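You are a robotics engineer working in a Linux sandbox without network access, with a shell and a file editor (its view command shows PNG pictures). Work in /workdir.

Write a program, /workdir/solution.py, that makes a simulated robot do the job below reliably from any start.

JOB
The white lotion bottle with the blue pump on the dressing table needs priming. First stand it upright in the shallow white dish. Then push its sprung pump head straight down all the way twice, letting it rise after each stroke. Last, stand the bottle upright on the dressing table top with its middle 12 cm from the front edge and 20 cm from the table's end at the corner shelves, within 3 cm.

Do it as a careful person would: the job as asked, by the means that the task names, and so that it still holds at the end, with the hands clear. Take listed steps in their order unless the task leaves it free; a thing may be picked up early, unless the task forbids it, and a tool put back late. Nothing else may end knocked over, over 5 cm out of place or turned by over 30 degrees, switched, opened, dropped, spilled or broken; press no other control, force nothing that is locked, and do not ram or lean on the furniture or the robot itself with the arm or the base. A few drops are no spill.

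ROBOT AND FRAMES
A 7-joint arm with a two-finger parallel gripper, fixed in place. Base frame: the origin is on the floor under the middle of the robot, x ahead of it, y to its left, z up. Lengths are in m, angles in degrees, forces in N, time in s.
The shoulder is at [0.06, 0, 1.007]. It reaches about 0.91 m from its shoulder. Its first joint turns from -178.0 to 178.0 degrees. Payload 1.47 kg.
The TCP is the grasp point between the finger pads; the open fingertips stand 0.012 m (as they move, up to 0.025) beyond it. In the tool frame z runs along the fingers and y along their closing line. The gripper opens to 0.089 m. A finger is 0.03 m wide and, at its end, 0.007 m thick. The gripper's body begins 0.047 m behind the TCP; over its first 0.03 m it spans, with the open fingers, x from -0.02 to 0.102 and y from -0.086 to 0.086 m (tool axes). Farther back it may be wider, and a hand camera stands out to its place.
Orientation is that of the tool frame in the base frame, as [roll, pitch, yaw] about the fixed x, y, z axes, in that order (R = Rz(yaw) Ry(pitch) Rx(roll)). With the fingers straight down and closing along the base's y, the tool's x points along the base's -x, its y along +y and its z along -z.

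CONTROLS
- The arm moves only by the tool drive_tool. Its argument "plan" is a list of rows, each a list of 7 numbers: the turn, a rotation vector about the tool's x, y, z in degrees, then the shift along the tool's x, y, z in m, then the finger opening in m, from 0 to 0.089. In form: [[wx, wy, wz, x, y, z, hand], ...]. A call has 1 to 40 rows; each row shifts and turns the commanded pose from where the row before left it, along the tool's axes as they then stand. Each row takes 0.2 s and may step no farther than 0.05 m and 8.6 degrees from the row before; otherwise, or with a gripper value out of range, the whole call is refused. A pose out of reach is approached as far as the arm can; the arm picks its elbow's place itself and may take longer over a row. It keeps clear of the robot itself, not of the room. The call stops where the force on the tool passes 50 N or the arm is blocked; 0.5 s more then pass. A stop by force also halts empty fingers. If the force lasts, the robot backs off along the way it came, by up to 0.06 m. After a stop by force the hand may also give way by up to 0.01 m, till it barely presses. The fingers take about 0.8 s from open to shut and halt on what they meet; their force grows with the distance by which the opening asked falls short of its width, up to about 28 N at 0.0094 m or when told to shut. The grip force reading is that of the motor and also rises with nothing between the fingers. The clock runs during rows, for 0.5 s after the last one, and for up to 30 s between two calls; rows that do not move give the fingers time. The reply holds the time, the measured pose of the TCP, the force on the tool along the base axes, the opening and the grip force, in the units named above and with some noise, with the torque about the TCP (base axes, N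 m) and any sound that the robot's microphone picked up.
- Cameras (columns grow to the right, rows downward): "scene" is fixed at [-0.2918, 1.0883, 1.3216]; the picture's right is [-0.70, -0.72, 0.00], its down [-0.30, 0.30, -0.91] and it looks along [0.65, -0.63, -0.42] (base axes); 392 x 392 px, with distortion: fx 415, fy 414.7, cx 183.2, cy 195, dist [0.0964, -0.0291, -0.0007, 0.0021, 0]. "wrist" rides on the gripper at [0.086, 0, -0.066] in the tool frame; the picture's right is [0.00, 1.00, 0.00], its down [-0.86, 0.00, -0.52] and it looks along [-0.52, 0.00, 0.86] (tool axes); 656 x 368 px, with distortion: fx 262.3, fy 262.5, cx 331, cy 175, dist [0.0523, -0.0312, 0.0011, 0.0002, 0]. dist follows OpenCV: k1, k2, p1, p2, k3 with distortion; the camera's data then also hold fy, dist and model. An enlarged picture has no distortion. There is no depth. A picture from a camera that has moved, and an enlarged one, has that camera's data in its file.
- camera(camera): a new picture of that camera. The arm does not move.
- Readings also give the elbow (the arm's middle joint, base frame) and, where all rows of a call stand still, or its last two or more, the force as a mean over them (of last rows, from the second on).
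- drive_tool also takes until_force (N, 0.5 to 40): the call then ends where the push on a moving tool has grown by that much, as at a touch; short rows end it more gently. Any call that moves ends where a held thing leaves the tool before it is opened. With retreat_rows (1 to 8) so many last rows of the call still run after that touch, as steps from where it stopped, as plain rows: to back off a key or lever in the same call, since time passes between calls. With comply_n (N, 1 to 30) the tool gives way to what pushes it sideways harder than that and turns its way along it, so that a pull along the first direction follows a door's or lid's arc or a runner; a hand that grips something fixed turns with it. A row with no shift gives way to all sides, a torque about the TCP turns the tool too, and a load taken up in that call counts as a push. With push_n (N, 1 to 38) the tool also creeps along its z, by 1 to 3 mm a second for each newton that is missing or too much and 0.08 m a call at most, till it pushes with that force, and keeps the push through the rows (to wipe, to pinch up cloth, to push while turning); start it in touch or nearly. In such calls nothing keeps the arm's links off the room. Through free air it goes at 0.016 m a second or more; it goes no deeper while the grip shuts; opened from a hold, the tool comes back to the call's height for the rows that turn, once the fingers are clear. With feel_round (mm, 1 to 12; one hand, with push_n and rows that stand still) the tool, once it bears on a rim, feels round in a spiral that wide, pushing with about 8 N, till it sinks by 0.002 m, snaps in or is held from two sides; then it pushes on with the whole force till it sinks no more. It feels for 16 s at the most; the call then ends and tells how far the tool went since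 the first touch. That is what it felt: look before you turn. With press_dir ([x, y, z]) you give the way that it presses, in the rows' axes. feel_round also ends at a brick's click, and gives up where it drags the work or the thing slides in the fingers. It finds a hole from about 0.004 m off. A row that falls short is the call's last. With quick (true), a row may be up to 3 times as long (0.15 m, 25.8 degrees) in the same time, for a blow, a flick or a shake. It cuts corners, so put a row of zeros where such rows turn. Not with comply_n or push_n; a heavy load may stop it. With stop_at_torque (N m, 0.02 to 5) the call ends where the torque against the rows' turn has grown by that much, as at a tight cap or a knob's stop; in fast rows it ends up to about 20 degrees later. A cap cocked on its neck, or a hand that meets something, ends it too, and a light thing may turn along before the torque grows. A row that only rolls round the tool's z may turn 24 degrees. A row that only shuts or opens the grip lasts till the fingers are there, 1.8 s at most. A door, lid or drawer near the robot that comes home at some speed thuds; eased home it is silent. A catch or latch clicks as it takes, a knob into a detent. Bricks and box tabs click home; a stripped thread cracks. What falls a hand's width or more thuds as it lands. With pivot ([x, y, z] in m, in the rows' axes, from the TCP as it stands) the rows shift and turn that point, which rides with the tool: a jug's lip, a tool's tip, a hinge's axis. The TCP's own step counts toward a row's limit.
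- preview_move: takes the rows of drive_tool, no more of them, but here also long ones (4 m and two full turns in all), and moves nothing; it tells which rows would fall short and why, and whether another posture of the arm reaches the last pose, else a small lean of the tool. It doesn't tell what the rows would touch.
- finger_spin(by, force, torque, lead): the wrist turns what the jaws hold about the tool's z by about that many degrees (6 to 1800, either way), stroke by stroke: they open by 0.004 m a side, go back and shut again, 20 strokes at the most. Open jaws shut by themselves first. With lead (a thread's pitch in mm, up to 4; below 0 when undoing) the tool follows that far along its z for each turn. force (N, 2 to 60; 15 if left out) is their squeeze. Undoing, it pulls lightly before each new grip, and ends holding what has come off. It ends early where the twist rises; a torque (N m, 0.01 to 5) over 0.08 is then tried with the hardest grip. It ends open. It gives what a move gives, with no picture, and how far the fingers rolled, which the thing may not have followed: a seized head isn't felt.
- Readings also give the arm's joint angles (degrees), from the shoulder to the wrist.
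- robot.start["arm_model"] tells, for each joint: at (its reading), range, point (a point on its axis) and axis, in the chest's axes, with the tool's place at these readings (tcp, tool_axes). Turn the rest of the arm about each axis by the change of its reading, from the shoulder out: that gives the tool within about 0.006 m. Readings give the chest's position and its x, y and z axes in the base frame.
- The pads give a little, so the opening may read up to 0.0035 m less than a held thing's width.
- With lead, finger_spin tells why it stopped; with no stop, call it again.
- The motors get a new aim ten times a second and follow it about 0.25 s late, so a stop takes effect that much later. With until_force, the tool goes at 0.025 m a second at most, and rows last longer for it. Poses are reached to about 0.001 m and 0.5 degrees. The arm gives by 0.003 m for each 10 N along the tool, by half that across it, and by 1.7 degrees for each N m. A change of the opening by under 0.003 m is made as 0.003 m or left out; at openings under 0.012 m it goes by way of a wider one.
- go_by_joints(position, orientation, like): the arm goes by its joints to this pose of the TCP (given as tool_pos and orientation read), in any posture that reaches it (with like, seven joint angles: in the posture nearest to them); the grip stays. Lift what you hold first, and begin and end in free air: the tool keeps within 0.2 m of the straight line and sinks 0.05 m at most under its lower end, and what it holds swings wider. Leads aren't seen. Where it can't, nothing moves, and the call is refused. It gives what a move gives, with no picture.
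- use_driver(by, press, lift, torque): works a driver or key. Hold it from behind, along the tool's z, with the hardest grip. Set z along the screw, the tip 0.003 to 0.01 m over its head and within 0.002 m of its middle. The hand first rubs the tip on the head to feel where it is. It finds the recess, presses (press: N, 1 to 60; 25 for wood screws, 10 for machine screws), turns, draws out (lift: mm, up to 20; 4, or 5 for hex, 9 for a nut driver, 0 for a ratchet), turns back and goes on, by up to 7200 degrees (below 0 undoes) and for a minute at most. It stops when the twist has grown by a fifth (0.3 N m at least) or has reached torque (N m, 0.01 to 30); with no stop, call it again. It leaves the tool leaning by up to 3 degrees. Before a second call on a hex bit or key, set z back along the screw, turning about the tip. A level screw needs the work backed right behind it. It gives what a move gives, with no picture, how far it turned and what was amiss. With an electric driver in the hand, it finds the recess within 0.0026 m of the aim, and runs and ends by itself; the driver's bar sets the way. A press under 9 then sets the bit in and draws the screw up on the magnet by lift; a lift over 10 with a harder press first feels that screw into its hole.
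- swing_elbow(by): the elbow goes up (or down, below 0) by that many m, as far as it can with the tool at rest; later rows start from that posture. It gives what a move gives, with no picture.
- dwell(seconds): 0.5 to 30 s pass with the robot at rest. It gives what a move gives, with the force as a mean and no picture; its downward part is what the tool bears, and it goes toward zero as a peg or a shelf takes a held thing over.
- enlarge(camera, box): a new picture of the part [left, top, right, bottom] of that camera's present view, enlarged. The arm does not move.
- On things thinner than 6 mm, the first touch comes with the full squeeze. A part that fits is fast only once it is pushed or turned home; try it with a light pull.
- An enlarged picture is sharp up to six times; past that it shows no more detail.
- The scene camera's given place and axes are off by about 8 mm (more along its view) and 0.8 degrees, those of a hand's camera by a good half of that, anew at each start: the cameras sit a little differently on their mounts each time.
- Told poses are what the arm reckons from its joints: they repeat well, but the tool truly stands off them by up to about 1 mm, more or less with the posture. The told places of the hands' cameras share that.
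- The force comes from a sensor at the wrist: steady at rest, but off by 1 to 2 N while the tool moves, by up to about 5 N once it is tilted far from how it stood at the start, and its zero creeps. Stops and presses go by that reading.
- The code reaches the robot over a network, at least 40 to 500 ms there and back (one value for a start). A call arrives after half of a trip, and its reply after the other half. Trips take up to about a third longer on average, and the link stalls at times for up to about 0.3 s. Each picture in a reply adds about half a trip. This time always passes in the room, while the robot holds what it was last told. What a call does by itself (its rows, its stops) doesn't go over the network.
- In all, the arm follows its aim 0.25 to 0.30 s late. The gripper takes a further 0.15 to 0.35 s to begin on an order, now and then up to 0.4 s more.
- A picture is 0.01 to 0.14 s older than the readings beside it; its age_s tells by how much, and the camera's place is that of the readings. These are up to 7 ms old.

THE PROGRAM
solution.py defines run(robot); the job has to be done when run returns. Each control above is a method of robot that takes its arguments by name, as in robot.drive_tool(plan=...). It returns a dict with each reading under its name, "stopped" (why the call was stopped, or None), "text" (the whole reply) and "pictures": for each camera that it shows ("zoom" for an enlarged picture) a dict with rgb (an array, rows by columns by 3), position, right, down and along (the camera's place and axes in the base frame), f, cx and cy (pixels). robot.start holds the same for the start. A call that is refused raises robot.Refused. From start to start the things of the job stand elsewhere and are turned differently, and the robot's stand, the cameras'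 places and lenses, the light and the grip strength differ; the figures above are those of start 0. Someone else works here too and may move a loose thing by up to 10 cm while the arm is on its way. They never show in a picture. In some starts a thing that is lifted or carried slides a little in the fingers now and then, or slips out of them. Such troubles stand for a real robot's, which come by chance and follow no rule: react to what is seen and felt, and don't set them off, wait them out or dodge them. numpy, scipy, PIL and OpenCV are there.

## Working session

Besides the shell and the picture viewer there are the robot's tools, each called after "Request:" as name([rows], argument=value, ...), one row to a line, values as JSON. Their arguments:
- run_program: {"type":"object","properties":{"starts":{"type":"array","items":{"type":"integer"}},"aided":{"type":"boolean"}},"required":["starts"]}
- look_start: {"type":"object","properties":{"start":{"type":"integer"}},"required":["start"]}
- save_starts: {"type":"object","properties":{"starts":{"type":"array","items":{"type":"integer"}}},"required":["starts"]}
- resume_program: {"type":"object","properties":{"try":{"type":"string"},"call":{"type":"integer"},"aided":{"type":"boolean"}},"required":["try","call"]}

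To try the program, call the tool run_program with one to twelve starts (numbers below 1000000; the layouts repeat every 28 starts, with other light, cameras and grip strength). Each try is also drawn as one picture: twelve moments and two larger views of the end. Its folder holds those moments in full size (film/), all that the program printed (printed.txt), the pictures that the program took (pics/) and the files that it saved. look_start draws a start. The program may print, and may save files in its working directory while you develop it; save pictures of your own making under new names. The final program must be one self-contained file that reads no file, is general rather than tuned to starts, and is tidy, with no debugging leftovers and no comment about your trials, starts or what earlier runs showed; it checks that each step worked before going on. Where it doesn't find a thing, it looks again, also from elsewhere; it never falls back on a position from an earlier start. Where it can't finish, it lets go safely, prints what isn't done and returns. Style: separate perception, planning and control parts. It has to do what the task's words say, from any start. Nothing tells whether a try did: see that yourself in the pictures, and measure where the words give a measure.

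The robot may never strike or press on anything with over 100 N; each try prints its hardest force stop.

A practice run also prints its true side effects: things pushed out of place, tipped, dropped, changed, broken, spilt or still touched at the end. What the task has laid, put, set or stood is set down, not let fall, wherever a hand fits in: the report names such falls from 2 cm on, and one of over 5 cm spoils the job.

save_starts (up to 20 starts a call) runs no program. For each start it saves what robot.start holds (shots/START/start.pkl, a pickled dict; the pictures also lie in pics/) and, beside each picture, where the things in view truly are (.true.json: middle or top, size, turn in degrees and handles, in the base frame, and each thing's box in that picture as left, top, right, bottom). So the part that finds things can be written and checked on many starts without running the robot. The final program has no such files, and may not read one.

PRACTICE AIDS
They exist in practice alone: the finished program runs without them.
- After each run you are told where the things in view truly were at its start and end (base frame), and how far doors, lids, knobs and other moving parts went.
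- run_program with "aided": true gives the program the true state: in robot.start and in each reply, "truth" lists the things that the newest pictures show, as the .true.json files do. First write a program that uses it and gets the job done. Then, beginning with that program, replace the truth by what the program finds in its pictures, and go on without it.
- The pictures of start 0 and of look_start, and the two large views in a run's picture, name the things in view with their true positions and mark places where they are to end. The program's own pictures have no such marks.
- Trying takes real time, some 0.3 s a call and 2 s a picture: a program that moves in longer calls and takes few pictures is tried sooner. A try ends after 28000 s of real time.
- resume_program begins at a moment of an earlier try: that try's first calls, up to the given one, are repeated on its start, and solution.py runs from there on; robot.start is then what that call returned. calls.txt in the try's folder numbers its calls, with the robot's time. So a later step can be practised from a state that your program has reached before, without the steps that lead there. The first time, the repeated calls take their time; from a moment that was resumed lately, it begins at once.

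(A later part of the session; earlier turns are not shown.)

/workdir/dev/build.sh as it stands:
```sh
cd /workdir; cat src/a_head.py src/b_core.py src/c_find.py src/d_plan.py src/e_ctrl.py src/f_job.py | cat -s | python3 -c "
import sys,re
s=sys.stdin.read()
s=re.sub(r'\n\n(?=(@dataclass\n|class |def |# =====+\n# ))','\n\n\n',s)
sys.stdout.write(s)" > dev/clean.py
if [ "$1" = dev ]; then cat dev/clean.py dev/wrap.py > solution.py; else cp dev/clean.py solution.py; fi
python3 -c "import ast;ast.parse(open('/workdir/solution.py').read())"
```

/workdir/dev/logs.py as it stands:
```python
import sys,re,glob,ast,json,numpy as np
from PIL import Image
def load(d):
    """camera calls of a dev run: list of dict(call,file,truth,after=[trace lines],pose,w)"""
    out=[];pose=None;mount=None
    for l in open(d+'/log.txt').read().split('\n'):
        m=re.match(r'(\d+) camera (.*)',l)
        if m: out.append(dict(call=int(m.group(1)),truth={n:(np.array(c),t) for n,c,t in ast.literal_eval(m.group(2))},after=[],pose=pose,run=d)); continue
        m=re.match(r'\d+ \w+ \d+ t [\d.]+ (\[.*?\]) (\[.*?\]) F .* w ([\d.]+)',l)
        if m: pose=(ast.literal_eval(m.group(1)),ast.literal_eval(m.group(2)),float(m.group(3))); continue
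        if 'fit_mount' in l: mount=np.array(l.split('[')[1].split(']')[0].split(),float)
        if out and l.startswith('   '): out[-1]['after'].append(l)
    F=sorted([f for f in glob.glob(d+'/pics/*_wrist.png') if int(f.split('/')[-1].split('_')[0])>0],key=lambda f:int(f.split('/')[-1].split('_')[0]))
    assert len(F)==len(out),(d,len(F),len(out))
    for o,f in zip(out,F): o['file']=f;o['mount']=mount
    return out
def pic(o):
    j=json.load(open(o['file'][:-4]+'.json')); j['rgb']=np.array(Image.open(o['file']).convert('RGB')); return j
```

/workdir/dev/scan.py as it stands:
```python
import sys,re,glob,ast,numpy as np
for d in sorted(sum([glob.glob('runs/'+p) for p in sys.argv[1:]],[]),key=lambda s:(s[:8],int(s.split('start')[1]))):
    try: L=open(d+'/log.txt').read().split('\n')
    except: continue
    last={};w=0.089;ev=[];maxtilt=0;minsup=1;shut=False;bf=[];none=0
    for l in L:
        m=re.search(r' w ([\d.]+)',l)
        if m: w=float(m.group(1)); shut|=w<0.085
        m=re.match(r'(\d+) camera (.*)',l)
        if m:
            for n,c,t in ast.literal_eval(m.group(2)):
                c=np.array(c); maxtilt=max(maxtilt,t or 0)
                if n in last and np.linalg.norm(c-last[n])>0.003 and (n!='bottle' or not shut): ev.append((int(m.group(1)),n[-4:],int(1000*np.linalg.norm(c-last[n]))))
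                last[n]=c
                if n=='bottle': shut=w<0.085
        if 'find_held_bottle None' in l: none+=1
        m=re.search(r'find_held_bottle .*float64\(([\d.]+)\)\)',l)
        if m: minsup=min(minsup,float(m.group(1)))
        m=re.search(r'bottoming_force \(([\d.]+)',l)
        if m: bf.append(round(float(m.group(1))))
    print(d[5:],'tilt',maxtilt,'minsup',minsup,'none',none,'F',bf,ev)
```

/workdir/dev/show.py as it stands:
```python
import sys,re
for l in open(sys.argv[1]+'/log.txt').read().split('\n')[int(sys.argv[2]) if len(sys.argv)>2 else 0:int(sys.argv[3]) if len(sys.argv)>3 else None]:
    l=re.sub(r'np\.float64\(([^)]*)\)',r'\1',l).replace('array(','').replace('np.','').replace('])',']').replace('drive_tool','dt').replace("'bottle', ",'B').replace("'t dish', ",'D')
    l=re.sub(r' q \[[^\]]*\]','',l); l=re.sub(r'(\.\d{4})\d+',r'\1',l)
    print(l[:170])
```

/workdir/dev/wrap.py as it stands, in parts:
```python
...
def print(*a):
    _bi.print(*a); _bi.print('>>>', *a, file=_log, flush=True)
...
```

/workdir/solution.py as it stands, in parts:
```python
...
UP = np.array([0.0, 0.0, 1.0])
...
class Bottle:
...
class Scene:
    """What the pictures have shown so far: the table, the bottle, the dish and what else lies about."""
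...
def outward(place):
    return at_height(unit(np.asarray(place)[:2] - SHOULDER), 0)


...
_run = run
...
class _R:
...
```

Request:
run_program(starts=[1000,1001,1002,1003,1004,1005,1006,1007,1008,1009,1010,1011], aided=true)

```text
start 1000: the program ran to its end; ended at 113 s after 100 calls; force stops 0; side effects: none; picture: runs/013_start1000/film.png
truly, at the start (base frame, m): body lotion pump bottle middle [0.761, 0.321, 0.823], turned -162.0 degrees; trinket dish middle [0.537, 0.412, 0.747], turned -126.0 degrees; body lotion pump bottle pump middle [0.771, 0.324, 0.933], slid to -0.0 (shut 0.0, open 0.013); dressing table top top [0.594, 0.538, 0.735], turned -45.0 degrees
truly, at the end (base frame, m): body lotion pump bottle middle [0.367, 0.649, 0.823], turned -122.0 degrees; trinket dish middle [0.537, 0.412, 0.747], turned -126.0 degrees; body lotion pump bottle pump middle [0.372, 0.657, 0.933], slid to -0.0 (shut 0.0, open 0.013); dressing table top top [0.594, 0.538, 0.735], turned -45.0 degrees; makeup brush middle [0.506, 0.625, 0.751], turned -20.0 degrees
truly, parts that move: body lotion pump bottle pump slides from 0 (shut) to 13 (open) mm: -0 at the start, -0 to 6.3 on the way, -0 at the end; mirror light switch turns from -10 (shut) to 10 (open) degrees: -10 at the start, -10 to -10 on the way, -10 at the end; top drawer slides from 0 (shut) to 410 (open) mm: 0 at the start, 0 to 0 on the way, 0 at the end
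Done: stand the bottle in the dish
The pump was pressed 15 mm deep.
Done: first pump stroke
The pump was pressed 15 mm deep.
Done: second pump stroke
Done: stand the bottle at its place

start 1001: the program ran to its end; ended at 131 s after 100 calls; force stops 0; side effects: none; picture: runs/013_start1001/film.png
truly, at the start (base frame, m): body lotion pump bottle middle [0.741, 0.382, 0.823], turned -141.0 degrees; trinket dish middle [0.653, 0.576, 0.747], turned 124.0 degrees; body lotion pump bottle pump middle [0.749, 0.388, 0.933], slid to -0.0 (shut 0.0, open 0.013); dressing table top top [0.558, 0.573, 0.735], turned -45.0 degrees
truly, at the end (base frame, m): body lotion pump bottle middle [0.331, 0.683, 0.823], turned -102.0 degrees; trinket dish middle [0.653, 0.576, 0.747], turned 124.0 degrees; body lotion pump bottle pump middle [0.333, 0.693, 0.933], slid to -0.0 (shut 0.0, open 0.013); dressing table top top [0.558, 0.573, 0.735], turned -45.0 degrees; makeup brush middle [0.462, 0.669, 0.751], turned -20.0 degrees
truly, parts that move: body lotion pump bottle pump slides from 0 (shut) to 13 (open) mm: -0 at the start, -0 to 4.1 on the way, -0 at the end; mirror light switch turns from -10 (shut) to 10 (open) degrees: -10 at the start, -10 to -10 on the way, -10 at the end; top drawer slides from 0 (shut) to 410 (open) mm: 0 at the start, 0 to 0 on the way, 0 at the end; brush drawer slides from 0 (shut) to 410 (open) mm: 0 at the start, 0 to 0 on the way, 0 at the end
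Done: stand the bottle in the dish
The pump was pressed 16 mm deep.
Done: first pump stroke
The pump was pressed 16 mm deep.
Done: second pump stroke
Done: stand the bottle at its place

start 1002: the program ran to its end; ended at 142 s after 102 calls; force stops 0; side effects: none; picture: runs/013_start1002/film.png
truly, at the start (base frame, m): body lotion pump bottle middle [0.708, -0.252, 0.823], turned 21.0 degrees; trinket dish middle [0.897, -0.155, 0.747], turned -49.0 degrees; body lotion pump bottle pump middle [0.699, -0.256, 0.933], slid to -0.0 (shut 0.0, open 0.013); dressing table top top [0.75, -0.19, 0.735], turned -90.0 degrees
truly, at the end (base frame, m): body lotion pump bottle middle [0.667, 0.05, 0.823], turned 48.0 degrees; trinket dish middle [0.897, -0.155, 0.747], turned -49.0 degrees; body lotion pump bottle pump middle [0.66, 0.043, 0.933], slid to -0.0 (shut 0.0, open 0.013); dressing table top top [0.75, -0.19, 0.735], turned -90.0 degrees; makeup brush middle [0.75, 0.069, 0.751], turned -65.0 degrees
truly, parts that move: body lotion pump bottle pump slides from 0 (shut) to 13 (open) mm: -0 at the start, -0 to 4.2 on the way, -0 at the end; top drawer slides from 0 (shut) to 410 (open) mm: 0 at the start, 0 to 0 on the way, 0 at the end; brush drawer slides from 0 (shut) to 410 (open) mm: 0 at the start, 0 to 0 on the way, 0 at the end
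Done: stand the bottle in the dish
The pump was pressed 16 mm deep.
Done: first pump stroke
The pump was pressed 16 mm deep.
Done: second pump stroke
Done: stand the bottle at its place

start 1003: the program ran to its end; ended at 138 s after 108 calls; force stops 0; side effects: none; picture: runs/013_start1003/film.png
truly, at the start (base frame, m): body lotion pump bottle middle [0.799, -0.297, 0.823], turned 21.0 degrees; trinket dish middle [0.705, -0.166, 0.747], turned 112.0 degrees; body lotion pump bottle pump middle [0.79, -0.301, 0.933], slid to -0.0 (shut 0.0, open 0.013); dressing table top top [0.85, -0.04, 0.735], turned -90.0 degrees
truly, at the end (base frame, m): body lotion pump bottle middle [0.766, 0.201, 0.823], turned 60.0 degrees; trinket dish middle [0.705, -0.166, 0.747], turned 112.0 degrees; body lotion pump bottle pump middle [0.761, 0.193, 0.933], slid to -0.0 (shut 0.0, open 0.013); dressing table top top [0.85, -0.04, 0.735], turned -90.0 degrees; makeup brush middle [0.85, 0.043, 0.751], turned -65.0 degrees
truly, parts that move: body lotion pump bottle pump slides from 0 (shut) to 13 (open) mm: -0 at the start, -0 to 7 on the way, -0 at the end; mirror light switch turns from -10 (shut) to 10 (open) degrees: -10 at the start, -10 to -10 on the way, -10 at the end
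Done: stand the bottle in the dish
The pump was pressed 15 mm deep.
Done: first pump stroke
The pump was pressed 14 mm deep.
Done: second pump stroke
The bottle slid by 4 mm in the fingers.
The bottle slid by 22 mm in the fingers.
Done: stand the bottle at its place

start 1004: the program ran to its end; ended at 133 s after 102 calls; force stops 0; side effects: none; picture: runs/013_start1004/film.png
truly, at the start (base frame, m): body lotion pump bottle middle [0.799, -0.306, 0.823], turned 112.0 degrees; trinket dish middle [0.733, -0.169, 0.747], turned -171.0 degrees; body lotion pump bottle pump middle [0.803, -0.315, 0.933], slid to -0.0 (shut 0.0, open 0.013); dressing table top top [0.8, -0.04, 0.735], turned -90.0 degrees
truly, at the end (base frame, m): body lotion pump bottle middle [0.718, 0.201, 0.823], turned 152.0 degrees; trinket dish middle [0.733, -0.169, 0.747], turned -171.0 degrees; body lotion pump bottle pump middle [0.726, 0.197, 0.933], slid to -0.0 (shut 0.0, open 0.013); dressing table top top [0.8, -0.04, 0.735], turned -90.0 degrees; makeup brush middle [0.8, 0.244, 0.751], turned -65.0 degrees
truly, parts that move: body lotion pump bottle pump slides from 0 (shut) to 13 (open) mm: -0 at the start, -0 to 4.8 on the way, -0 at the end; mirror light switch turns from -10 (shut) to 10 (open) degrees: -10 at the start, -10 to -10 on the way, -10 at the end; top drawer slides from 0 (shut) to 410 (open) mm: 0 at the start, 0 to 0 on the way, 0 at the end; brush drawer slides from 0 (shut) to 410 (open) mm: 0 at the start, 0 to 0 on the way, 0 at the end
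Done: stand the bottle in the dish
The pump was pressed 16 mm deep.
Done: first pump stroke
The pump was pressed 16 mm deep.
Done: second pump stroke
The bottle slid by 5 mm in the fingers.
Done: stand the bottle at its place

start 1005: the program ran to its end; ended at 163 s after 98 calls; force stops 0; side effects: none; picture: runs/013_start1005/film.png
truly, at the start (base frame, m): body lotion pump bottle middle [0.683, 0.372, 0.823], turned 168.0 degrees; trinket dish middle [0.484, 0.445, 0.747], turned 61.0 degrees; body lotion pump bottle pump middle [0.693, 0.37, 0.933], slid to -0.0 (shut 0.0, open 0.013); dressing table top top [0.594, 0.538, 0.735], turned -45.0 degrees
truly, at the end (base frame, m): body lotion pump bottle middle [0.365, 0.649, 0.823], turned -157.0 degrees; trinket dish middle [0.484, 0.445, 0.747], turned 61.0 degrees; body lotion pump bottle pump middle [0.374, 0.653, 0.933], slid to -0.0 (shut 0.0, open 0.013); dressing table top top [0.594, 0.538, 0.735], turned -45.0 degrees; makeup brush middle [0.415, 0.716, 0.751], turned -20.0 degrees
truly, parts that move: body lotion pump bottle pump slides from 0 (shut) to 13 (open) mm: -0 at the start, -0 to 4.8 on the way, -0 at the end; top drawer slides from 0 (shut) to 410 (open) mm: 0 at the start, 0 to 0 on the way, 0 at the end; brush drawer slides from 0 (shut) to 410 (open) mm: 0 at the start, 0 to 0 on the way, 0 at the end
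Done: stand the bottle in the dish
The pump was pressed 16 mm deep.
Done: first pump stroke
The pump was pressed 17 mm deep.
Done: second pump stroke
Done: stand the bottle at its place

start 1006: the program ran to its end; ended at 134 s after 104 calls; force stops 0; side effects: none; picture: runs/013_start1006/film.png
truly, at the start (base frame, m): body lotion pump bottle middle [0.771, 0.35, 0.823], turned 66.0 degrees; trinket dish middle [0.676, 0.567, 0.747], turned -165.0 degrees; body lotion pump bottle pump middle [0.767, 0.341, 0.933], slid to -0.0 (shut 0.0, open 0.013); dressing table top top [0.594, 0.538, 0.735], turned -45.0 degrees
truly, at the end (base frame, m): body lotion pump bottle middle [0.362, 0.645, 0.823], turned 109.0 degrees; trinket dish middle [0.676, 0.567, 0.747], turned -165.0 degrees; body lotion pump bottle pump middle [0.365, 0.636, 0.933], slid to -0.0 (shut 0.0, open 0.013); dressing table top top [0.594, 0.538, 0.735], turned -45.0 degrees; makeup brush middle [0.478, 0.653, 0.751], turned -20.0 degrees
truly, parts that move: body lotion pump bottle pump slides from 0 (shut) to 13 (open) mm: -0 at the start, -0 to 4.3 on the way, -0 at the end; mirror light switch turns from -10 (shut) to 10 (open) degrees: -10 at the start, -10 to -10 on the way, -10 at the end; top drawer slides from 0 (shut) to 410 (open) mm: 0 at the start, 0 to 0 on the way, 0 at the end; brush drawer slides from 0 (shut) to 410 (open) mm: 0 at the start, 0 to 0 on the way, 0 at the end
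Done: stand the bottle in the dish
The pump was pressed 16 mm deep.
Done: first pump stroke
The pump was pressed 16 mm deep.
Done: second pump stroke
Done: stand the bottle at its place

start 1007: the program ran to its end; ended at 114 s after 100 calls; force stops 0; side effects: none; picture: runs/013_start1007/film.png
truly, at the start (base frame, m): body lotion pump bottle middle [0.738, 0.344, 0.823], turned 120.0 degrees; trinket dish middle [0.489, 0.441, 0.747], turned 91.0 degrees; body lotion pump bottle pump middle [0.743, 0.335, 0.933], slid to -0.0 (shut 0.0, open 0.013); dressing table top top [0.594, 0.538, 0.735], turned -45.0 degrees
truly, at the end (base frame, m): body lotion pump bottle middle [0.367, 0.648, 0.823], turned 163.0 degrees; trinket dish middle [0.489, 0.442, 0.747], turned 91.0 degrees; body lotion pump bottle pump middle [0.376, 0.646, 0.933], slid to -0.0 (shut 0.0, open 0.013); dressing table top top [0.594, 0.538, 0.735], turned -45.0 degrees; makeup brush middle [0.506, 0.625, 0.751], turned -20.0 degrees
truly, parts that move: body lotion pump bottle pump slides from 0 (shut) to 13 (open) mm: -0 at the start, -0 to 5.1 on the way, -0 at the end; top drawer slides from 0 (shut) to 410 (open) mm: 0 at the start, 0 to 0 on the way, 0 at the end; brush drawer slides from 0 (shut) to 410 (open) mm: 0 at the start, 0 to 0 on the way, 0 at the end
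The bottle slid by 5 mm in the fingers.
Done: stand the bottle in the dish
The pump was pressed 16 mm deep.
Done: first pump stroke
The pump was pressed 17 mm deep.
Done: second pump stroke
The bottle slid by 6 mm in the fingers.
Done: stand the bottle at its place

start 1008: the program ran to its end; ended at 112 s after 98 calls; force stops 0; side effects: none; picture: runs/013_start1008/film.png
truly, at the start (base frame, m): body lotion pump bottle middle [0.639, 0.428, 0.823], turned 110.0 degrees; trinket dish middle [0.397, 0.561, 0.747], turned -101.0 degrees; body lotion pump bottle pump middle [0.642, 0.419, 0.933], slid to -0.0 (shut 0.0, open 0.013); dressing table top top [0.559, 0.573, 0.735], turned -45.0 degrees
truly, at the end (base frame, m): body lotion pump bottle middle [0.331, 0.683, 0.823], turned 142.0 degrees; trinket dish middle [0.397, 0.561, 0.747], turned -100.0 degrees; body lotion pump bottle pump middle [0.338, 0.677, 0.933], slid to -0.0 (shut 0.0, open 0.013); dressing table top top [0.559, 0.573, 0.735], turned -45.0 degrees; makeup brush middle [0.36, 0.771, 0.751], turned -20.0 degrees
truly, parts that move: body lotion pump bottle pump slides from 0 (shut) to 13 (open) mm: -0 at the start, -0 to 6.5 on the way, -0 at the end; top drawer slides from 0 (shut) to 410 (open) mm: 0 at the start, 0 to 0 on the way, 0 at the end; brush drawer slides from 0 (shut) to 410 (open) mm: 0 at the start, 0 to 0 on the way, 0 at the end
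Done: stand the bottle in the dish
The pump was pressed 15 mm deep.
Done: first pump stroke
The pump was pressed 16 mm deep.
Done: second pump stroke
Done: stand the bottle at its place

start 1009: the program ran to its end; ended at 142 s after 121 calls; force stops 0; side effects: none; picture: runs/013_start1009/film.png
truly, at the start (base frame, m): body lotion pump bottle middle [0.737, 0.347, 0.823], turned 109.0 degrees; trinket dish middle [0.635, 0.629, 0.747], turned 125.0 degrees; body lotion pump bottle pump middle [0.741, 0.338, 0.933], slid to -0.0 (shut 0.0, open 0.013); dressing table top top [0.594, 0.538, 0.735], turned -45.0 degrees
truly, at the end (base frame, m): body lotion pump bottle middle [0.366, 0.648, 0.823], turned 142.0 degrees; trinket dish middle [0.63, 0.63, 0.747], turned 124.0 degrees; body lotion pump bottle pump middle [0.373, 0.642, 0.933], slid to -0.0 (shut 0.0, open 0.013); dressing table top top [0.594, 0.538, 0.735], turned -45.0 degrees; makeup brush middle [0.418, 0.713, 0.751], turned -20.0 degrees
truly, parts that move: body lotion pump bottle pump slides from 0 (shut) to 13 (open) mm: -0 at the start, -0 to 6.2 on the way, -0 at the end; top drawer slides from 0 (shut) to 410 (open) mm: 0 at the start, 0 to 0 on the way, 0 at the end; brush drawer slides from 0 (shut) to 410 (open) mm: 0 at the start, 0 to 0 on the way, 0 at the end
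Done: stand the bottle in the dish
The pump was pressed 15 mm deep.
Done: first pump stroke
The pump was pressed 15 mm deep.
Done: second pump stroke
The bottle slid by 32 mm in the fingers.
Done: stand the bottle at its place

start 1010: the program ran to its end; ended at 118 s after 98 calls; force stops 0; side effects: none; picture: runs/013_start1010/film.png
truly, at the start (base frame, m): body lotion pump bottle middle [0.7, 0.357, 0.823], turned 43.0 degrees; trinket dish middle [0.65, 0.626, 0.747], turned -12.0 degrees; body lotion pump bottle pump middle [0.693, 0.35, 0.933], slid to -0.0 (shut 0.0, open 0.013); dressing table top top [0.629, 0.502, 0.735], turned -45.0 degrees
truly, at the end (base frame, m): body lotion pump bottle middle [0.402, 0.612, 0.823], turned 72.0 degrees; trinket dish middle [0.65, 0.626, 0.747], turned -12.0 degrees; body lotion pump bottle pump middle [0.399, 0.603, 0.933], slid to -0.0 (shut 0.0, open 0.013); dressing table top top [0.629, 0.502, 0.735], turned -45.0 degrees; makeup brush middle [0.407, 0.724, 0.751], turned -20.0 degrees
truly, parts that move: body lotion pump bottle pump slides from 0 (shut) to 13 (open) mm: -0 at the start, -0 to 3.9 on the way, -0 at the end; top drawer slides from 0 (shut) to 410 (open) mm: 0 at the start, 0 to 0 on the way, 0 at the end; brush drawer slides from 0 (shut) to 410 (open) mm: 0 at the start, 0 to 0 on the way, 0 at the end
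Done: stand the bottle in the dish
The pump was pressed 17 mm deep.
Done: first pump stroke
The pump was pressed 17 mm deep.
Done: second pump stroke
Done: stand the bottle at its place

start 1011: the program ran to its end; ended at 137 s after 100 calls; force stops 0; side effects: none; picture: runs/013_start1011/film.png
truly, at the start (base frame, m): body lotion pump bottle middle [0.689, 0.367, 0.823], turned 137.0 degrees; trinket dish middle [0.637, 0.47, 0.747], turned 50.0 degrees; body lotion pump bottle pump middle [0.696, 0.36, 0.933], slid to -0.0 (shut 0.0, open 0.013); dressing table top top [0.594, 0.538, 0.735], turned -45.0 degrees
truly, at the end (base frame, m): body lotion pump bottle middle [0.363, 0.644, 0.823], turned 172.0 degrees; trinket dish middle [0.637, 0.471, 0.747], turned 50.0 degrees; body lotion pump bottle pump middle [0.372, 0.642, 0.933], slid to -0.0 (shut 0.0, open 0.013); dressing table top top [0.594, 0.538, 0.735], turned -45.0 degrees; makeup brush middle [0.488, 0.644, 0.751], turned -20.0 degrees
truly, parts that move: body lotion pump bottle pump slides from 0 (shut) to 13 (open) mm: -0 at the start, -0 to 5 on the way, -0 at the end; top drawer slides from 0 (shut) to 410 (open) mm: 0 at the start, 0 to 0 on the way, 0 at the end; brush drawer slides from 0 (shut) to 410 (open) mm: 0 at the start, 0 to 0 on the way, 0 at the end
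Done: stand the bottle in the dish
The pump was pressed 16 mm deep.
Done: first pump stroke
The pump was pressed 16 mm deep.
Done: second pump stroke
Done: stand the bottle at its place
```

```bash
cd /workdir && python3 dev/scan.py '013_*'; n=$(grep -n "slid by 32" runs/013_start1009/log.txt | cut -d: -f1); python3 dev/show.py runs/013_start1009 $((n-14)) $((n+22))
```

```text
013_start1000 tilt 1 minsup 0.82 none 0 F [28, 27] []
013_start1001 tilt 1 minsup 0.78 none 0 F [36, 37] []
013_start1002 tilt 1 minsup 0.81 none 0 F [32, 32] []
013_start1003 tilt 1 minsup 0.84 none 0 F [27, 27] []
013_start1004 tilt 1 minsup 0.83 none 0 F [35, 35] []
013_start1005 tilt 1 minsup 0.82 none 0 F [36, 34] []
013_start1006 tilt 1 minsup 0.81 none 0 F [34, 34] []
013_start1007 tilt 1 minsup 0.82 none 0 F [33, 34] []
013_start1008 tilt 1 minsup 0.84 none 0 F [26, 27] []
013_start1009 tilt 2 minsup 0.77 none 0 F [25, 26] [(78, 'dish', 5)]
013_start1010 tilt 1 minsup 0.8 none 0 F [31, 31] []
013_start1011 tilt 1 minsup 0.8 none 0 F [26, 25] []
70 dt 3 t 87.9 [0.586, 0.5732, 0.8429] [179.6, -75.0, 48.1] F [1.8, -1.0, 1.7] w 0.0888 0.0  []
71 camera [(B[0.636, 0.629, 0.831], 0), (D[0.635, 0.629, 0.747], 0)]
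72 dt 5 t 89.6 [0.6339, 0.6254, 0.8299] [179.7, -74.9, 48.0] F [1.7, -1.0, 1.6] w 0.0888 0.0  []
73 dt 1 t 92.4 [0.6341, 0.6257, 0.8302] [179.7, -74.9, 48.0] F [0.0, -1.3, 3.1] w 0.0708 27.7  []
74 camera [(B[0.637, 0.629, 0.831], 0), (D[0.635, 0.629, 0.747], 0)]
    find_held_bottle ([0.6374, 0.6297, 0.8318], 0.4, 0.83)
    pick_up (True, ([0.637 , 0.6289, 0.8313], 0.2, 0.84))
75 dt 6 t 94.3 [0.6339, 0.6247, 0.8579] [179.7, -74.5, 47.9] F [1.6, -0.9, -2.7] w 0.0708 28.3  []
76 camera [(B[0.636, 0.628, 0.859], 0), (D[0.636, 0.629, 0.747], 0)]
    find_held_bottle ([0.6374, 0.6284, 0.8597], 0.1, 0.83)
77 dt 3 t 95.6 [0.622, 0.625, 0.8637] [-179.4, -75.3, 47.5] F [2.9, -2.0, 3.9] w 0.072 9.7  []
78 camera [(B[0.627, 0.631, 0.832], 2), (D[0.631, 0.63, 0.747], 0)]
    find_held_bottle ([0.6284, 0.6311, 0.8329], 2.3, 0.97)
>>> The bottle slid by 32 mm in the fingers.
79 dt 6 t 97.1 [0.622, 0.6253, 0.8637] [-179.4, -74.9, 47.5] F [2.9, -1.5, 1.6] w 0.072 27.6 stopped in row 3: the force on the tool changed by as much as was asked; the 
80 camera [(B[0.627, 0.631, 0.832], 2), (D[0.631, 0.63, 0.747], 0)]
    find_held_bottle ([0.6282, 0.6317, 0.8325], 2.1, 0.96)
81 dt 1 t 98.8 [0.6221, 0.6253, 0.8638] [-179.2, -74.9, 47.3] F [1.6, -0.9, 1.7] w 0.0888 0.0  []
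82 dt 5 t 100.5 [0.5608, 0.5578, 0.8635] [-179.2, -74.9, 47.2] F [1.7, -0.8, 1.6] w 0.0888 0.0  []
83 dt 5 t 102.2 [0.5337, 0.5284, 1.0054] [-179.1, -74.9, 47.1] F [1.7, -0.9, 1.8] w 0.0888 0.0  []
84 dt 1 t 103.0 [0.5225, 0.5103, 1.0051] [-179.1, -74.8, 47.2] F [1.7, -0.9, 1.6] w 0.0888 0.1  []
85 camera [(B[0.63, 0.629, 0.831], 0), (D[0.631, 0.63, 0.747], 0)]
    see (([0.6308, 0.6287, 0.8315], 0.4, 0.87), [0.6313, 0.629 ])
    stands_at (False_, [0.3663, 0.6484])
86 dt 7 t 105.3 [0.2973, 0.5031, 1.0057] [-179.9, -74.8, 64.8] F [2.0, -1.3, 1.6] w 0.0888 0.0  []
87 camera [(B[0.63, 0.629, 0.831], 0), (D[0.631, 0.63, 0.747], 0)]
    see (([0.6288, 0.6279, 0.8325], 0.5, 0.93), [0.6309, 0.6286])
88 dt 7 t 108.4 [0.5194, 0.5089, 1.0056] [-179.7, -74.9, 47.7] F [1.6, -0.8, 1.6] w 0.0888 0.1  []
89 dt 4 t 109.8 [0.5323, 0.5232, 0.8939] [-179.7, -75.0, 47.8] F [1.6, -0.7, 1.6] w 0.0888 0.0  []
90 camera [(B[0.63, 0.629, 0.831], 0), (D[0.631, 0.63, 0.747], 0)]
91 dt 3 t 111.2 [0.5777, 0.572, 0.8436] [-179.8, -74.9, 47.9] F [1.7, -0.8, 1.8] w 0.0888 0.0  []
92 camera [(B[0.63, 0.629, 0.831], 0), (D[0.631, 0.63, 0.747], 0)]
93 dt 5 t 113.8 [0.6268, 0.6254, 0.8306] [-179.8, -74.9, 47.9] F [1.6, -0.8, 1.6] w 0.0888 0.0  []
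94 dt 1 t 115.7 [0.6267, 0.6254, 0.8306] [-179.8, -74.8, 47.9] F [1.5, -1.0, 1.5] w 0.0711 27.5  []
95 camera [(B[0.63, 0.63, 0.832], 0), (D[0.631, 0.63, 0.747], 0)]
    find_held_bottle ([0.6305, 0.6302, 0.8318], 0.4, 0.85)
```

```bash
cd /workdir && cat > dev/slips.py <<'E'
import sys; sys.path.insert(0,'dev')
from logs import *
for d in sorted(sum([glob.glob('runs/'+p) for p in sys.argv[1:]],[])):
    out=[];prev=None;k=0;n=0
    for o in load(d):
        if not any('find_held_bottle' in l for l in o['after']): prev=None; continue
        p=np.array(o['pose'][0]); c,t=o['truth']['bottle']; rel=c[2]-p[2]
        if prev is None: k=0;dist=0;n+=1
        else:
            k+=1; dist+=np.linalg.norm(p-prev[0])
            if prev[1]-rel>0.0035: out.append(f'pick{n} step{k} {1000*dist:.0f}mm drop{1000*(prev[1]-rel):.0f} tilt{t}')
        prev=(p,rel)
    if out: print(d[9:],' | '.join(out))
E
python3 dev/slips.py '01[0-3]_*'
```

```text
start1 pick2 step9 287mm drop5 tilt0
start2 pick1 step1 37mm drop32 tilt1 | pick3 step8 245mm drop7 tilt0
start11 pick1 step1 36mm drop35 tilt0 | pick2 step1 37mm drop26 tilt0 | pick4 step2 48mm drop29 tilt8
start13 pick1 step1 37mm drop23 tilt0
start4 pick1 step1 39mm drop39 tilt0
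start18 pick2 step4 91mm drop5 tilt0
start19 pick1 step1 36mm drop33 tilt1
start21 pick2 step8 235mm drop5 tilt0 | pick2 step12 432mm drop6 tilt0
start23 pick1 step1 37mm drop31 tilt0 | pick3 step1 29mm drop4 tilt0
start27 pick1 step1 40mm drop40 tilt0 | pick3 step1 30mm drop29 tilt1 | pick4 step7 189mm drop5 tilt0
start1003 pick2 step12 427mm drop23 tilt0
start1004 pick1 step9 288mm drop4 tilt0 | pick2 step3 74mm drop4 tilt1 | pick2 step10 357mm drop6 tilt0
start1007 pick1 step7 269mm drop5 tilt0 | pick2 step10 314mm drop5 tilt0
start1009 pick2 step2 41mm drop33 tilt2
```

```bash
cd /workdir && cat > dev/inject.py <<'E'


# ---------------- DEV ONLY: false beliefs
def _once(owner, name, when, act, before=True):
    f = getattr(owner, name); st = {'n': 0}
    def g(s, *a, **k):
        st['n'] += 1; hit = st['n'] == when
        if hit and before: act(s)
        r = f(s, *a, **k)
        if hit and not before: act(s)
        return r
    setattr(owner, name, g)
def _dir(place, deg, d):
    o = outward(place); return d * (np.cos(np.radians(deg)) * o + np.sin(np.radians(deg)) * np.cross(UP, o))
def _sb(deg, d):
    def act(j):
        b = j.scene.bottle; j.scene.bottle = Bottle(b.foot + _dir(b.foot, deg, d), b.axis); print('INJECT bottle', deg, d)
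    return act
def _sd(deg, d):
    def act(j):
        j.scene.dish = j.scene.dish + _dir(j.scene.dish, deg, d)[:2]; print('INJECT dish', deg, d)
    return act
def _blind(act):
    def g(j):
        act(j); f = Scene.dish_has_moved; Scene.dish_has_moved = lambda *a: False
        _once(Job, 'put_down', 1, lambda j: setattr(Scene, 'dish_has_moved', f))
    return g
_SC = [
 lambda: _once(Job, 'pick_up', 1, _sb(-90, 0.10)),
 lambda: _once(Job, 'pick_up', 1, _sb(20, 0.085)),
 lambda: _once(Job, 'pick_up', 1, _sb(160, 0.10)),
 lambda: _once(Job, 'pick_up', 1, _sb(90, 0.022)),
 lambda: _once(Job, 'pick_up', 1, _sd(90, 0.09), False),
 lambda: _once(Job, 'pick_up', 1, _sd(-130, 0.05), False),
 lambda: _once(Job, 'pick_up', 1, _sd(0, 0.02), False),
 lambda: _once(Job, 'pick_up', 1, _blind(_sd(90, 0.03)), False),
 lambda: _once(Job, 'pick_up', 1, _blind(_sd(180, 0.06)), False),
 lambda: _once(Job, 'pick_up', 1, _blind(_sd(0, 0.016)), False),
 lambda: _once(Job, 'press', 1, _sb(90, 0.07)),
 lambda: _once(Job, 'pick_up', 2, lambda j: (_sb(-90, 0.07)(j), _sd(-90, 0.07)(j))),
]
def run(robot):
    import os
    i = int(open('/workdir/dev/counter').read()) if os.path.exists('/workdir/dev/counter') else -1
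    print('SCENARIO', i)
    if i >= 0:
        open('/workdir/dev/counter', 'w').write(str(i + 1)); _SC[i % len(_SC)]()
    _run(_R(robot))
E
echo 0 > dev/counter; chmod 666 dev/counter; bash dev/build.sh dev; cat dev/inject.py >> solution.py
```

```text
(no output)
```

Request:
run_program(starts=[2000], aided=true)

```text
start 2000: the program ran to its end; ended at 130 s after 109 calls; force stops 0; side effects: none; picture: runs/014_start2000/film.png
truly, at the start (base frame, m): body lotion pump bottle middle [0.771, 0.341, 0.823], turned 73.0 degrees; trinket dish middle [0.643, 0.49, 0.747], turned -20.0 degrees; body lotion pump bottle pump middle [0.768, 0.332, 0.933], slid to -0.0 (shut 0.0, open 0.013); dressing table top top [0.594, 0.538, 0.735], turned -45.0 degrees
truly, at the end (base frame, m): body lotion pump bottle middle [0.359, 0.647, 0.823], turned 111.0 degrees; trinket dish middle [0.642, 0.492, 0.747], turned -21.0 degrees; body lotion pump bottle pump middle [0.363, 0.638, 0.933], slid to -0.0 (shut 0.0, open 0.013); dressing table top top [0.594, 0.538, 0.735], turned -45.0 degrees; makeup brush middle [0.484, 0.647, 0.751], turned -20.0 degrees
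truly, parts that move: body lotion pump bottle pump slides from 0 (shut) to 13 (open) mm: -0 at the start, -0 to 4.6 on the way, -0 at the end; mirror light switch turns from -10 (shut) to 10 (open) degrees: -10 at the start, -10 to -10 on the way, -10 at the end; top drawer slides from 0 (shut) to 410 (open) mm: 0 at the start, 0 to 0 on the way, 0 at the end; brush drawer slides from 0 (shut) to 410 (open) mm: 0 at the start, 0 to 0 on the way, 0 at the end
SCENARIO 0
INJECT bottle -90 0.1
The bottle isn't where it was; looking again.
Done: stand the bottle in the dish
The pump was pressed 16 mm deep.
Done: first pump stroke
The pump was pressed 17 mm deep.
Done: second pump stroke
Done: stand the bottle at its place
```

Request:
run_program(starts=[2001,2002,2003,2004,2005,2006,2007,2008,2009,2010,2011], aided=true)

```text
start 2001: the program ran to its end; ended at 140 s after 111 calls; force stops 0; side effects: none; picture: runs/015_start2001/film.png
truly, at the start (base frame, m): body lotion pump bottle middle [0.786, 0.279, 0.823], turned -41.0 degrees; trinket dish middle [0.675, 0.49, 0.747], turned -50.0 degrees; body lotion pump bottle pump middle [0.779, 0.285, 0.933], slid to -0.0 (shut 0.0, open 0.013); dressing table top top [0.629, 0.502, 0.735], turned -45.0 degrees
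truly, at the end (base frame, m): body lotion pump bottle middle [0.402, 0.613, 0.823], turned -1.0 degrees; trinket dish middle [0.675, 0.49, 0.747], turned -50.0 degrees; body lotion pump bottle pump middle [0.392, 0.614, 0.933], slid to -0.0 (shut 0.0, open 0.013); dressing table top top [0.629, 0.502, 0.735], turned -45.0 degrees; makeup brush middle [0.544, 0.588, 0.751], turned -20.0 degrees
truly, parts that move: body lotion pump bottle pump slides from 0 (shut) to 13 (open) mm: -0 at the start, -0 to 6.2 on the way, -0 at the end; mirror light switch turns from -10 (shut) to 10 (open) degrees: -10 at the start, -10 to -10 on the way, -10 at the end; top drawer slides from 0 (shut) to 410 (open) mm: 0 at the start, 0 to 0 on the way, 0 at the end; brush drawer slides from 0 (shut) to 410 (open) mm: 0 at the start, 0 to 0 on the way, 0 at the end
SCENARIO 2
INJECT bottle 160 0.1
The bottle isn't where it was; looking again.
Done: stand the bottle in the dish
The pump was pressed 16 mm deep.
Done: first pump stroke
The pump was pressed 17 mm deep.
Done: second pump stroke
Done: stand the bottle at its place

start 2002: the program ran to its end; ended at 128 s after 111 calls; force stops 0; side effects: none; picture: runs/015_start2002/film.png
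truly, at the start (base frame, m): body lotion pump bottle middle [0.782, 0.406, 0.823], turned -140.0 degrees; trinket dish middle [0.596, 0.421, 0.747], turned -107.0 degrees; body lotion pump bottle pump middle [0.789, 0.413, 0.933], slid to -0.0 (shut 0.0, open 0.013); dressing table top top [0.629, 0.573, 0.735], turned -45.0 degrees
truly, at the end (base frame, m): body lotion pump bottle middle [0.402, 0.683, 0.824], turned -107.0 degrees; trinket dish middle [0.596, 0.421, 0.747], turned -107.0 degrees; body lotion pump bottle pump middle [0.404, 0.692, 0.934], slid to -0.0 (shut 0.0, open 0.013); dressing table top top [0.629, 0.573, 0.735], turned -45.0 degrees; makeup brush middle [0.558, 0.644, 0.751], turned -20.0 degrees
truly, parts that move: body lotion pump bottle pump slides from 0 (shut) to 13 (open) mm: -0 at the start, -0 to 7.5 on the way, -0 at the end; mirror light switch turns from -10 (shut) to 10 (open) degrees: -10 at the start, -10 to -10 on the way, -10 at the end; top drawer slides from 0 (shut) to 410 (open) mm: 0 at the start, 0 to 0 on the way, 0 at the end; brush drawer slides from 0 (shut) to 410 (open) mm: 0 at the start, 0 to 0 on the way, 0 at the end
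SCENARIO 11
Done: stand the bottle in the dish
The pump was pressed 15 mm deep.
Done: first pump stroke
The pump was pressed 15 mm deep.
Done: second pump stroke
INJECT bottle -90 0.07
INJECT dish -90 0.07
The bottle isn't where it was; looking again.
Done: stand the bottle at its place

start 2003: the program ran to its end; ended at 150 s after 120 calls; force stops 0; side effects: none; picture: runs/015_start2003/film.png
truly, at the start (base frame, m): body lotion pump bottle middle [0.757, 0.353, 0.823], turned 118.0 degrees; trinket dish middle [0.678, 0.54, 0.747], turned -144.0 degrees; body lotion pump bottle pump middle [0.762, 0.344, 0.933], slid to -0.0 (shut 0.0, open 0.013); dressing table top top [0.594, 0.538, 0.735], turned -45.0 degrees
truly, at the end (base frame, m): body lotion pump bottle middle [0.361, 0.646, 0.823], turned 157.0 degrees; trinket dish middle [0.678, 0.54, 0.747], turned -144.0 degrees; body lotion pump bottle pump middle [0.371, 0.642, 0.933], slid to -0.0 (shut 0.0, open 0.013); dressing table top top [0.594, 0.538, 0.735], turned -45.0 degrees; makeup brush middle [0.483, 0.648, 0.751], turned -20.0 degrees
truly, parts that move: body lotion pump bottle pump slides from 0 (shut) to 13 (open) mm: -0 at the start, -0 to 4.8 on the way, -0 at the end; mirror light switch turns from -10 (shut) to 10 (open) degrees: -10 at the start, -10 to -10 on the way, -10 at the end; top drawer slides from 0 (shut) to 410 (open) mm: 0 at the start, 0 to 0 on the way, 0 at the end; brush drawer slides from 0 (shut) to 410 (open) mm: 0 at the start, 0 to 0 on the way, 0 at the end
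SCENARIO 6
INJECT dish 0 0.02
The dish isn't where it was.
Done: stand the bottle in the dish
The pump was pressed 16 mm deep.
Done: first pump stroke
The pump was pressed 16 mm deep.
Done: second pump stroke
Done: stand the bottle at its place

start 2004: the program ran to its end; ended at 229 s after 153 calls; force stops 0; side effects: none; picture: runs/015_start2004/film.png
truly, at the start (base frame, m): body lotion pump bottle middle [0.821, -0.193, 0.823], turned -74.0 degrees; trinket dish middle [0.726, -0.018, 0.747], turned -91.0 degrees; body lotion pump bottle pump middle [0.818, -0.184, 0.933], slid to -0.0 (shut 0.0, open 0.013); dressing table top top [0.85, -0.09, 0.735], turned -90.0 degrees
truly, at the end (base frame, m): body lotion pump bottle middle [0.768, 0.151, 0.823], turned -51.0 degrees; trinket dish middle [0.724, -0.02, 0.747], turned -94.0 degrees; body lotion pump bottle pump middle [0.762, 0.158, 0.933], slid to -0.0 (shut 0.0, open 0.013); dressing table top top [0.85, -0.09, 0.735], turned -90.0 degrees; makeup brush middle [0.85, 0.198, 0.751], turned -65.0 degrees
truly, parts that move: body lotion pump bottle pump slides from 0 (shut) to 13 (open) mm: -0 at the start, -0 to 5.5 on the way, -0 at the end; top drawer slides from 0 (shut) to 410 (open) mm: 0 at the start, 0 to 0 on the way, 0 at the end; brush drawer slides from 0 (shut) to 410 (open) mm: 0 at the start, 0 to 0 on the way, 0 at the end
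SCENARIO 9
INJECT dish 0 0.016
The bottle met something above the surface; trying another place.
Done: stand the bottle in the dish
The pump was pressed 16 mm deep.
Done: first pump stroke
The pump was pressed 16 mm deep.
Done: second pump stroke
The bottle slid by 7 mm in the fingers.
The bottle slid by 22 mm in the fingers.
The bottle slid by 4 mm in the fingers.
Done: stand the bottle at its place

start 2005: the program ran to its end; ended at 170 s after 137 calls; force stops 0; side effects: none; picture: runs/015_start2005/film.png
truly, at the start (base frame, m): body lotion pump bottle middle [0.594, 0.581, 0.823], turned 65.0 degrees; trinket dish middle [0.566, 0.439, 0.747], turned 132.0 degrees; body lotion pump bottle pump middle [0.59, 0.572, 0.933], slid to -0.0 (shut 0.0, open 0.013); dressing table top top [0.629, 0.573, 0.735], turned -45.0 degrees
truly, at the end (base frame, m): body lotion pump bottle middle [0.4, 0.685, 0.823], turned 80.0 degrees; trinket dish middle [0.566, 0.439, 0.747], turned 132.0 degrees; body lotion pump bottle pump middle [0.398, 0.675, 0.933], slid to -0.0 (shut 0.0, open 0.013); dressing table top top [0.629, 0.573, 0.735], turned -45.0 degrees; makeup brush middle [0.442, 0.76, 0.751], turned -20.0 degrees
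truly, parts that move: body lotion pump bottle pump slides from 0 (shut) to 13 (open) mm: -0 at the start, -0 to 4.7 on the way, -0 at the end; top drawer slides from 0 (shut) to 410 (open) mm: 0 at the start, 0 to 0 on the way, 0 at the end
SCENARIO 5
INJECT dish -130 0.05
The bottle met something above the surface; trying another place.
Done: stand the bottle in the dish
The pump was pressed 15 mm deep.
Done: first pump stroke
The pump was pressed 16 mm deep.
Done: second pump stroke
Done: stand the bottle at its place

start 2006: the program ran to its end; ended at 168 s after 117 calls; force stops 0; side effects: none; picture: runs/015_start2006/film.png
truly, at the start (base frame, m): body lotion pump bottle middle [0.739, 0.369, 0.823], turned -133.0 degrees; trinket dish middle [0.534, 0.388, 0.747], turned -131.0 degrees; body lotion pump bottle pump middle [0.746, 0.376, 0.933], slid to -0.0 (shut 0.0, open 0.013); dressing table top top [0.594, 0.538, 0.735], turned -45.0 degrees
truly, at the end (base frame, m): body lotion pump bottle middle [0.365, 0.649, 0.823], turned -96.0 degrees; trinket dish middle [0.534, 0.388, 0.747], turned -131.0 degrees; body lotion pump bottle pump middle [0.367, 0.659, 0.933], slid to -0.0 (shut 0.0, open 0.013); dressing table top top [0.594, 0.538, 0.735], turned -45.0 degrees; makeup brush middle [0.54, 0.591, 0.751], turned -20.0 degrees
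truly, parts that move: body lotion pump bottle pump slides from 0 (shut) to 13 (open) mm: -0 at the start, -0 to 6.2 on the way, -0 at the end; top drawer slides from 0 (shut) to 410 (open) mm: 0 at the start, 0 to 0 on the way, 0 at the end; brush drawer slides from 0 (shut) to 410 (open) mm: 0 at the start, 0 to 0 on the way, 0 at the end
SCENARIO 1
INJECT bottle 20 0.085
The bottle isn't where it was; looking again.
Done: stand the bottle in the dish
The pump was pressed 15 mm deep.
Done: first pump stroke
The pump was pressed 15 mm deep.
Done: second pump stroke
Done: stand the bottle at its place

start 2007: the program ran to its end; ended at 161 s after 122 calls; force stops 0; side effects: none; picture: runs/015_start2007/film.png
truly, at the start (base frame, m): body lotion pump bottle middle [0.668, 0.333, 0.823], turned -161.0 degrees; trinket dish middle [0.664, 0.606, 0.747], turned 80.0 degrees; body lotion pump bottle pump middle [0.677, 0.337, 0.933], slid to -0.0 (shut 0.0, open 0.013); dressing table top top [0.665, 0.396, 0.735], turned -45.0 degrees
truly, at the end (base frame, m): body lotion pump bottle middle [0.436, 0.507, 0.823], turned -136.0 degrees; trinket dish middle [0.664, 0.606, 0.747], turned 80.0 degrees; body lotion pump bottle pump middle [0.443, 0.514, 0.933], slid to -0.0 (shut 0.0, open 0.013); dressing table top top [0.665, 0.396, 0.735], turned -45.0 degrees; makeup brush middle [0.479, 0.581, 0.751], turned -20.0 degrees
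truly, parts that move: body lotion pump bottle pump slides from 0 (shut) to 13 (open) mm: -0 at the start, -0 to 5 on the way, -0 at the end; top drawer slides from 0 (shut) to 410 (open) mm: 0 at the start, 0 to 0 on the way, 0 at the end; brush drawer slides from 0 (shut) to 410 (open) mm: 0 at the start, 0 to 0 on the way, 0 at the end
SCENARIO 4
INJECT dish 90 0.09
The dish isn't where it was.
Done: stand the bottle in the dish
The pump was pressed 16 mm deep.
Done: first pump stroke
The pump was pressed 16 mm deep.
Done: second pump stroke
Done: stand the bottle at its place

start 2008: the program ran to its end; ended at 219 s after 141 calls; force stops 0; side effects: none; picture: runs/015_start2008/film.png
truly, at the start (base frame, m): body lotion pump bottle middle [0.761, 0.321, 0.823], turned -162.0 degrees; trinket dish middle [0.537, 0.412, 0.747], turned -126.0 degrees; body lotion pump bottle pump middle [0.771, 0.324, 0.933], slid to -0.0 (shut 0.0, open 0.013); dressing table top top [0.594, 0.538, 0.735], turned -45.0 degrees
truly, at the end (base frame, m): body lotion pump bottle middle [0.366, 0.649, 0.823], turned -123.0 degrees; trinket dish middle [0.537, 0.412, 0.747], turned -126.0 degrees; body lotion pump bottle pump middle [0.371, 0.657, 0.933], slid to -0.0 (shut 0.0, open 0.013); dressing table top top [0.594, 0.538, 0.735], turned -45.0 degrees; makeup brush middle [0.506, 0.625, 0.751], turned -20.0 degrees
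truly, parts that move: body lotion pump bottle pump slides from 0 (shut) to 13 (open) mm: -0 at the start, -0 to 6.3 on the way, -0 at the end; mirror light switch turns from -10 (shut) to 10 (open) degrees: -10 at the start, -10 to -10 on the way, -10 at the end; top drawer slides from 0 (shut) to 410 (open) mm: 0 at the start, 0 to 0 on the way, 0 at the end; brush drawer slides from 0 (shut) to 410 (open) mm: 0 at the start, 0 to 0 on the way, 0 at the end
SCENARIO 7
INJECT dish 90 0.03
The bottle met something above the surface; trying another place.
Done: stand the bottle in the dish
The pump was pressed 16 mm deep.
Done: first pump stroke
The pump was pressed 15 mm deep.
Done: second pump stroke
Done: stand the bottle at its place

start 2009: the program ran to its end; ended at 184 s after 140 calls; force stops 0; side effects: none; picture: runs/015_start2009/film.png
truly, at the start (base frame, m): body lotion pump bottle middle [0.741, 0.382, 0.823], turned -141.0 degrees; trinket dish middle [0.653, 0.576, 0.747], turned 124.0 degrees; body lotion pump bottle pump middle [0.749, 0.388, 0.933], slid to -0.0 (shut 0.0, open 0.013); dressing table top top [0.559, 0.573, 0.735], turned -45.0 degrees
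truly, at the end (base frame, m): body lotion pump bottle middle [0.329, 0.682, 0.823], turned -103.0 degrees; trinket dish middle [0.651, 0.575, 0.747], turned 125.0 degrees; body lotion pump bottle pump middle [0.331, 0.692, 0.933], slid to -0.0 (shut 0.0, open 0.013); dressing table top top [0.559, 0.573, 0.735], turned -45.0 degrees; makeup brush middle [0.462, 0.669, 0.751], turned -20.0 degrees
truly, parts that move: body lotion pump bottle pump slides from 0 (shut) to 13 (open) mm: -0 at the start, -0 to 5 on the way, -0 at the end; mirror light switch turns from -10 (shut) to 10 (open) degrees: -10 at the start, -10 to -10 on the way, -10 at the end; top drawer slides from 0 (shut) to 410 (open) mm: 0 at the start, 0 to 0 on the way, 0 at the end
SCENARIO 3
INJECT bottle 90 0.022
The bottle slid by 37 mm in the fingers.
Done: stand the bottle in the dish
The pump was pressed 17 mm deep.
Done: first pump stroke
The pump was pressed 17 mm deep.
Done: second pump stroke
The bottle slid by 27 mm in the fingers.
The bottle slid by 7 mm in the fingers.
Done: stand the bottle at its place

start 2010: the program ran to its end; ended at 164 s after 105 calls; force stops 0; side effects: body lotion tipped; body lotion was dropped, not set down; picture: runs/015_start2010/film.png
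truly, at the start (base frame, m): body lotion pump bottle middle [0.708, -0.252, 0.823], turned 21.0 degrees; trinket dish middle [0.897, -0.155, 0.747], turned -49.0 degrees; body lotion pump bottle pump middle [0.699, -0.256, 0.933], slid to -0.0 (shut 0.0, open 0.013); dressing table top top [0.75, -0.19, 0.735], turned -90.0 degrees
truly, at the end (base frame, m): body lotion pump bottle middle [0.973, -0.239, 0.771], turned 95.0 degrees; trinket dish middle [0.891, -0.158, 0.747], turned -28.0 degrees; body lotion pump bottle pump middle [1.083, -0.238, 0.767], slid to -0.0 (shut 0.0, open 0.013); dressing table top top [0.75, -0.19, 0.735], turned -90.0 degrees
truly, parts that move: body lotion pump bottle pump slides from 0 (shut) to 13 (open) mm: -0 at the start, -0 to 4.6 on the way, -0 at the end; top drawer slides from 0 (shut) to 410 (open) mm: 0 at the start, 0 to 0 on the way, 0 at the end; brush drawer slides from 0 (shut) to 410 (open) mm: 0 at the start, 0 to 0 on the way, 0 at the end
SCENARIO 10
The bottle slid by 5 mm in the fingers.
Done: stand the bottle in the dish
INJECT bottle 90 0.07
The pump was pressed 0 mm deep.
The pump was pressed 16 mm deep.
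Done: first pump stroke
The pump was pressed 16 mm deep.
Done: second pump stroke
The bottle has slipped out of the fingers.
Stopped: the bottle wasn't found standing on the table. Not done: stand the bottle at its place.

start 2011: the program ran to its end; ended at 178 s after 156 calls; force stops 0; side effects: none; picture: runs/015_start2011/film.png
truly, at the start (base frame, m): body lotion pump bottle middle [0.799, -0.297, 0.823], turned 21.0 degrees; trinket dish middle [0.705, -0.166, 0.747], turned 112.0 degrees; body lotion pump bottle pump middle [0.79, -0.301, 0.933], slid to -0.0 (shut 0.0, open 0.013); dressing table top top [0.85, -0.04, 0.735], turned -90.0 degrees
truly, at the end (base frame, m): body lotion pump bottle middle [0.767, 0.202, 0.823], turned 59.0 degrees; trinket dish middle [0.706, -0.166, 0.747], turned 113.0 degrees; body lotion pump bottle pump middle [0.762, 0.194, 0.933], slid to -0.0 (shut 0.0, open 0.013); dressing table top top [0.85, -0.04, 0.735], turned -90.0 degrees; makeup brush middle [0.85, 0.043, 0.751], turned -65.0 degrees; lipstick carton middle [0.77, 0.3, 0.612], turned -92.0 degrees
truly, parts that move: body lotion pump bottle pump slides from 0 (shut) to 13 (open) mm: -0 at the start, -0 to 4.8 on the way, -0 at the end; mirror light switch turns from -10 (shut) to 10 (open) degrees: -10 at the start, -10 to -10 on the way, -10 at the end; top drawer slides from 0 (shut) to 410 (open) mm: 0 at the start, 0 to 0 on the way, 0 at the end; brush drawer slides from 0 (shut) to 410 (open) mm: 0 at the start, 0 to 0 on the way, 0 at the end
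SCENARIO 8
INJECT dish 180 0.06
The bottle met something above the surface; trying another place.
The bottle met something above the surface; trying another place.
Done: stand the bottle in the dish
The pump was pressed 16 mm deep.
Done: first pump stroke
The pump was pressed 16 mm deep.
Done: second pump stroke
Done: stand the bottle at its place
```

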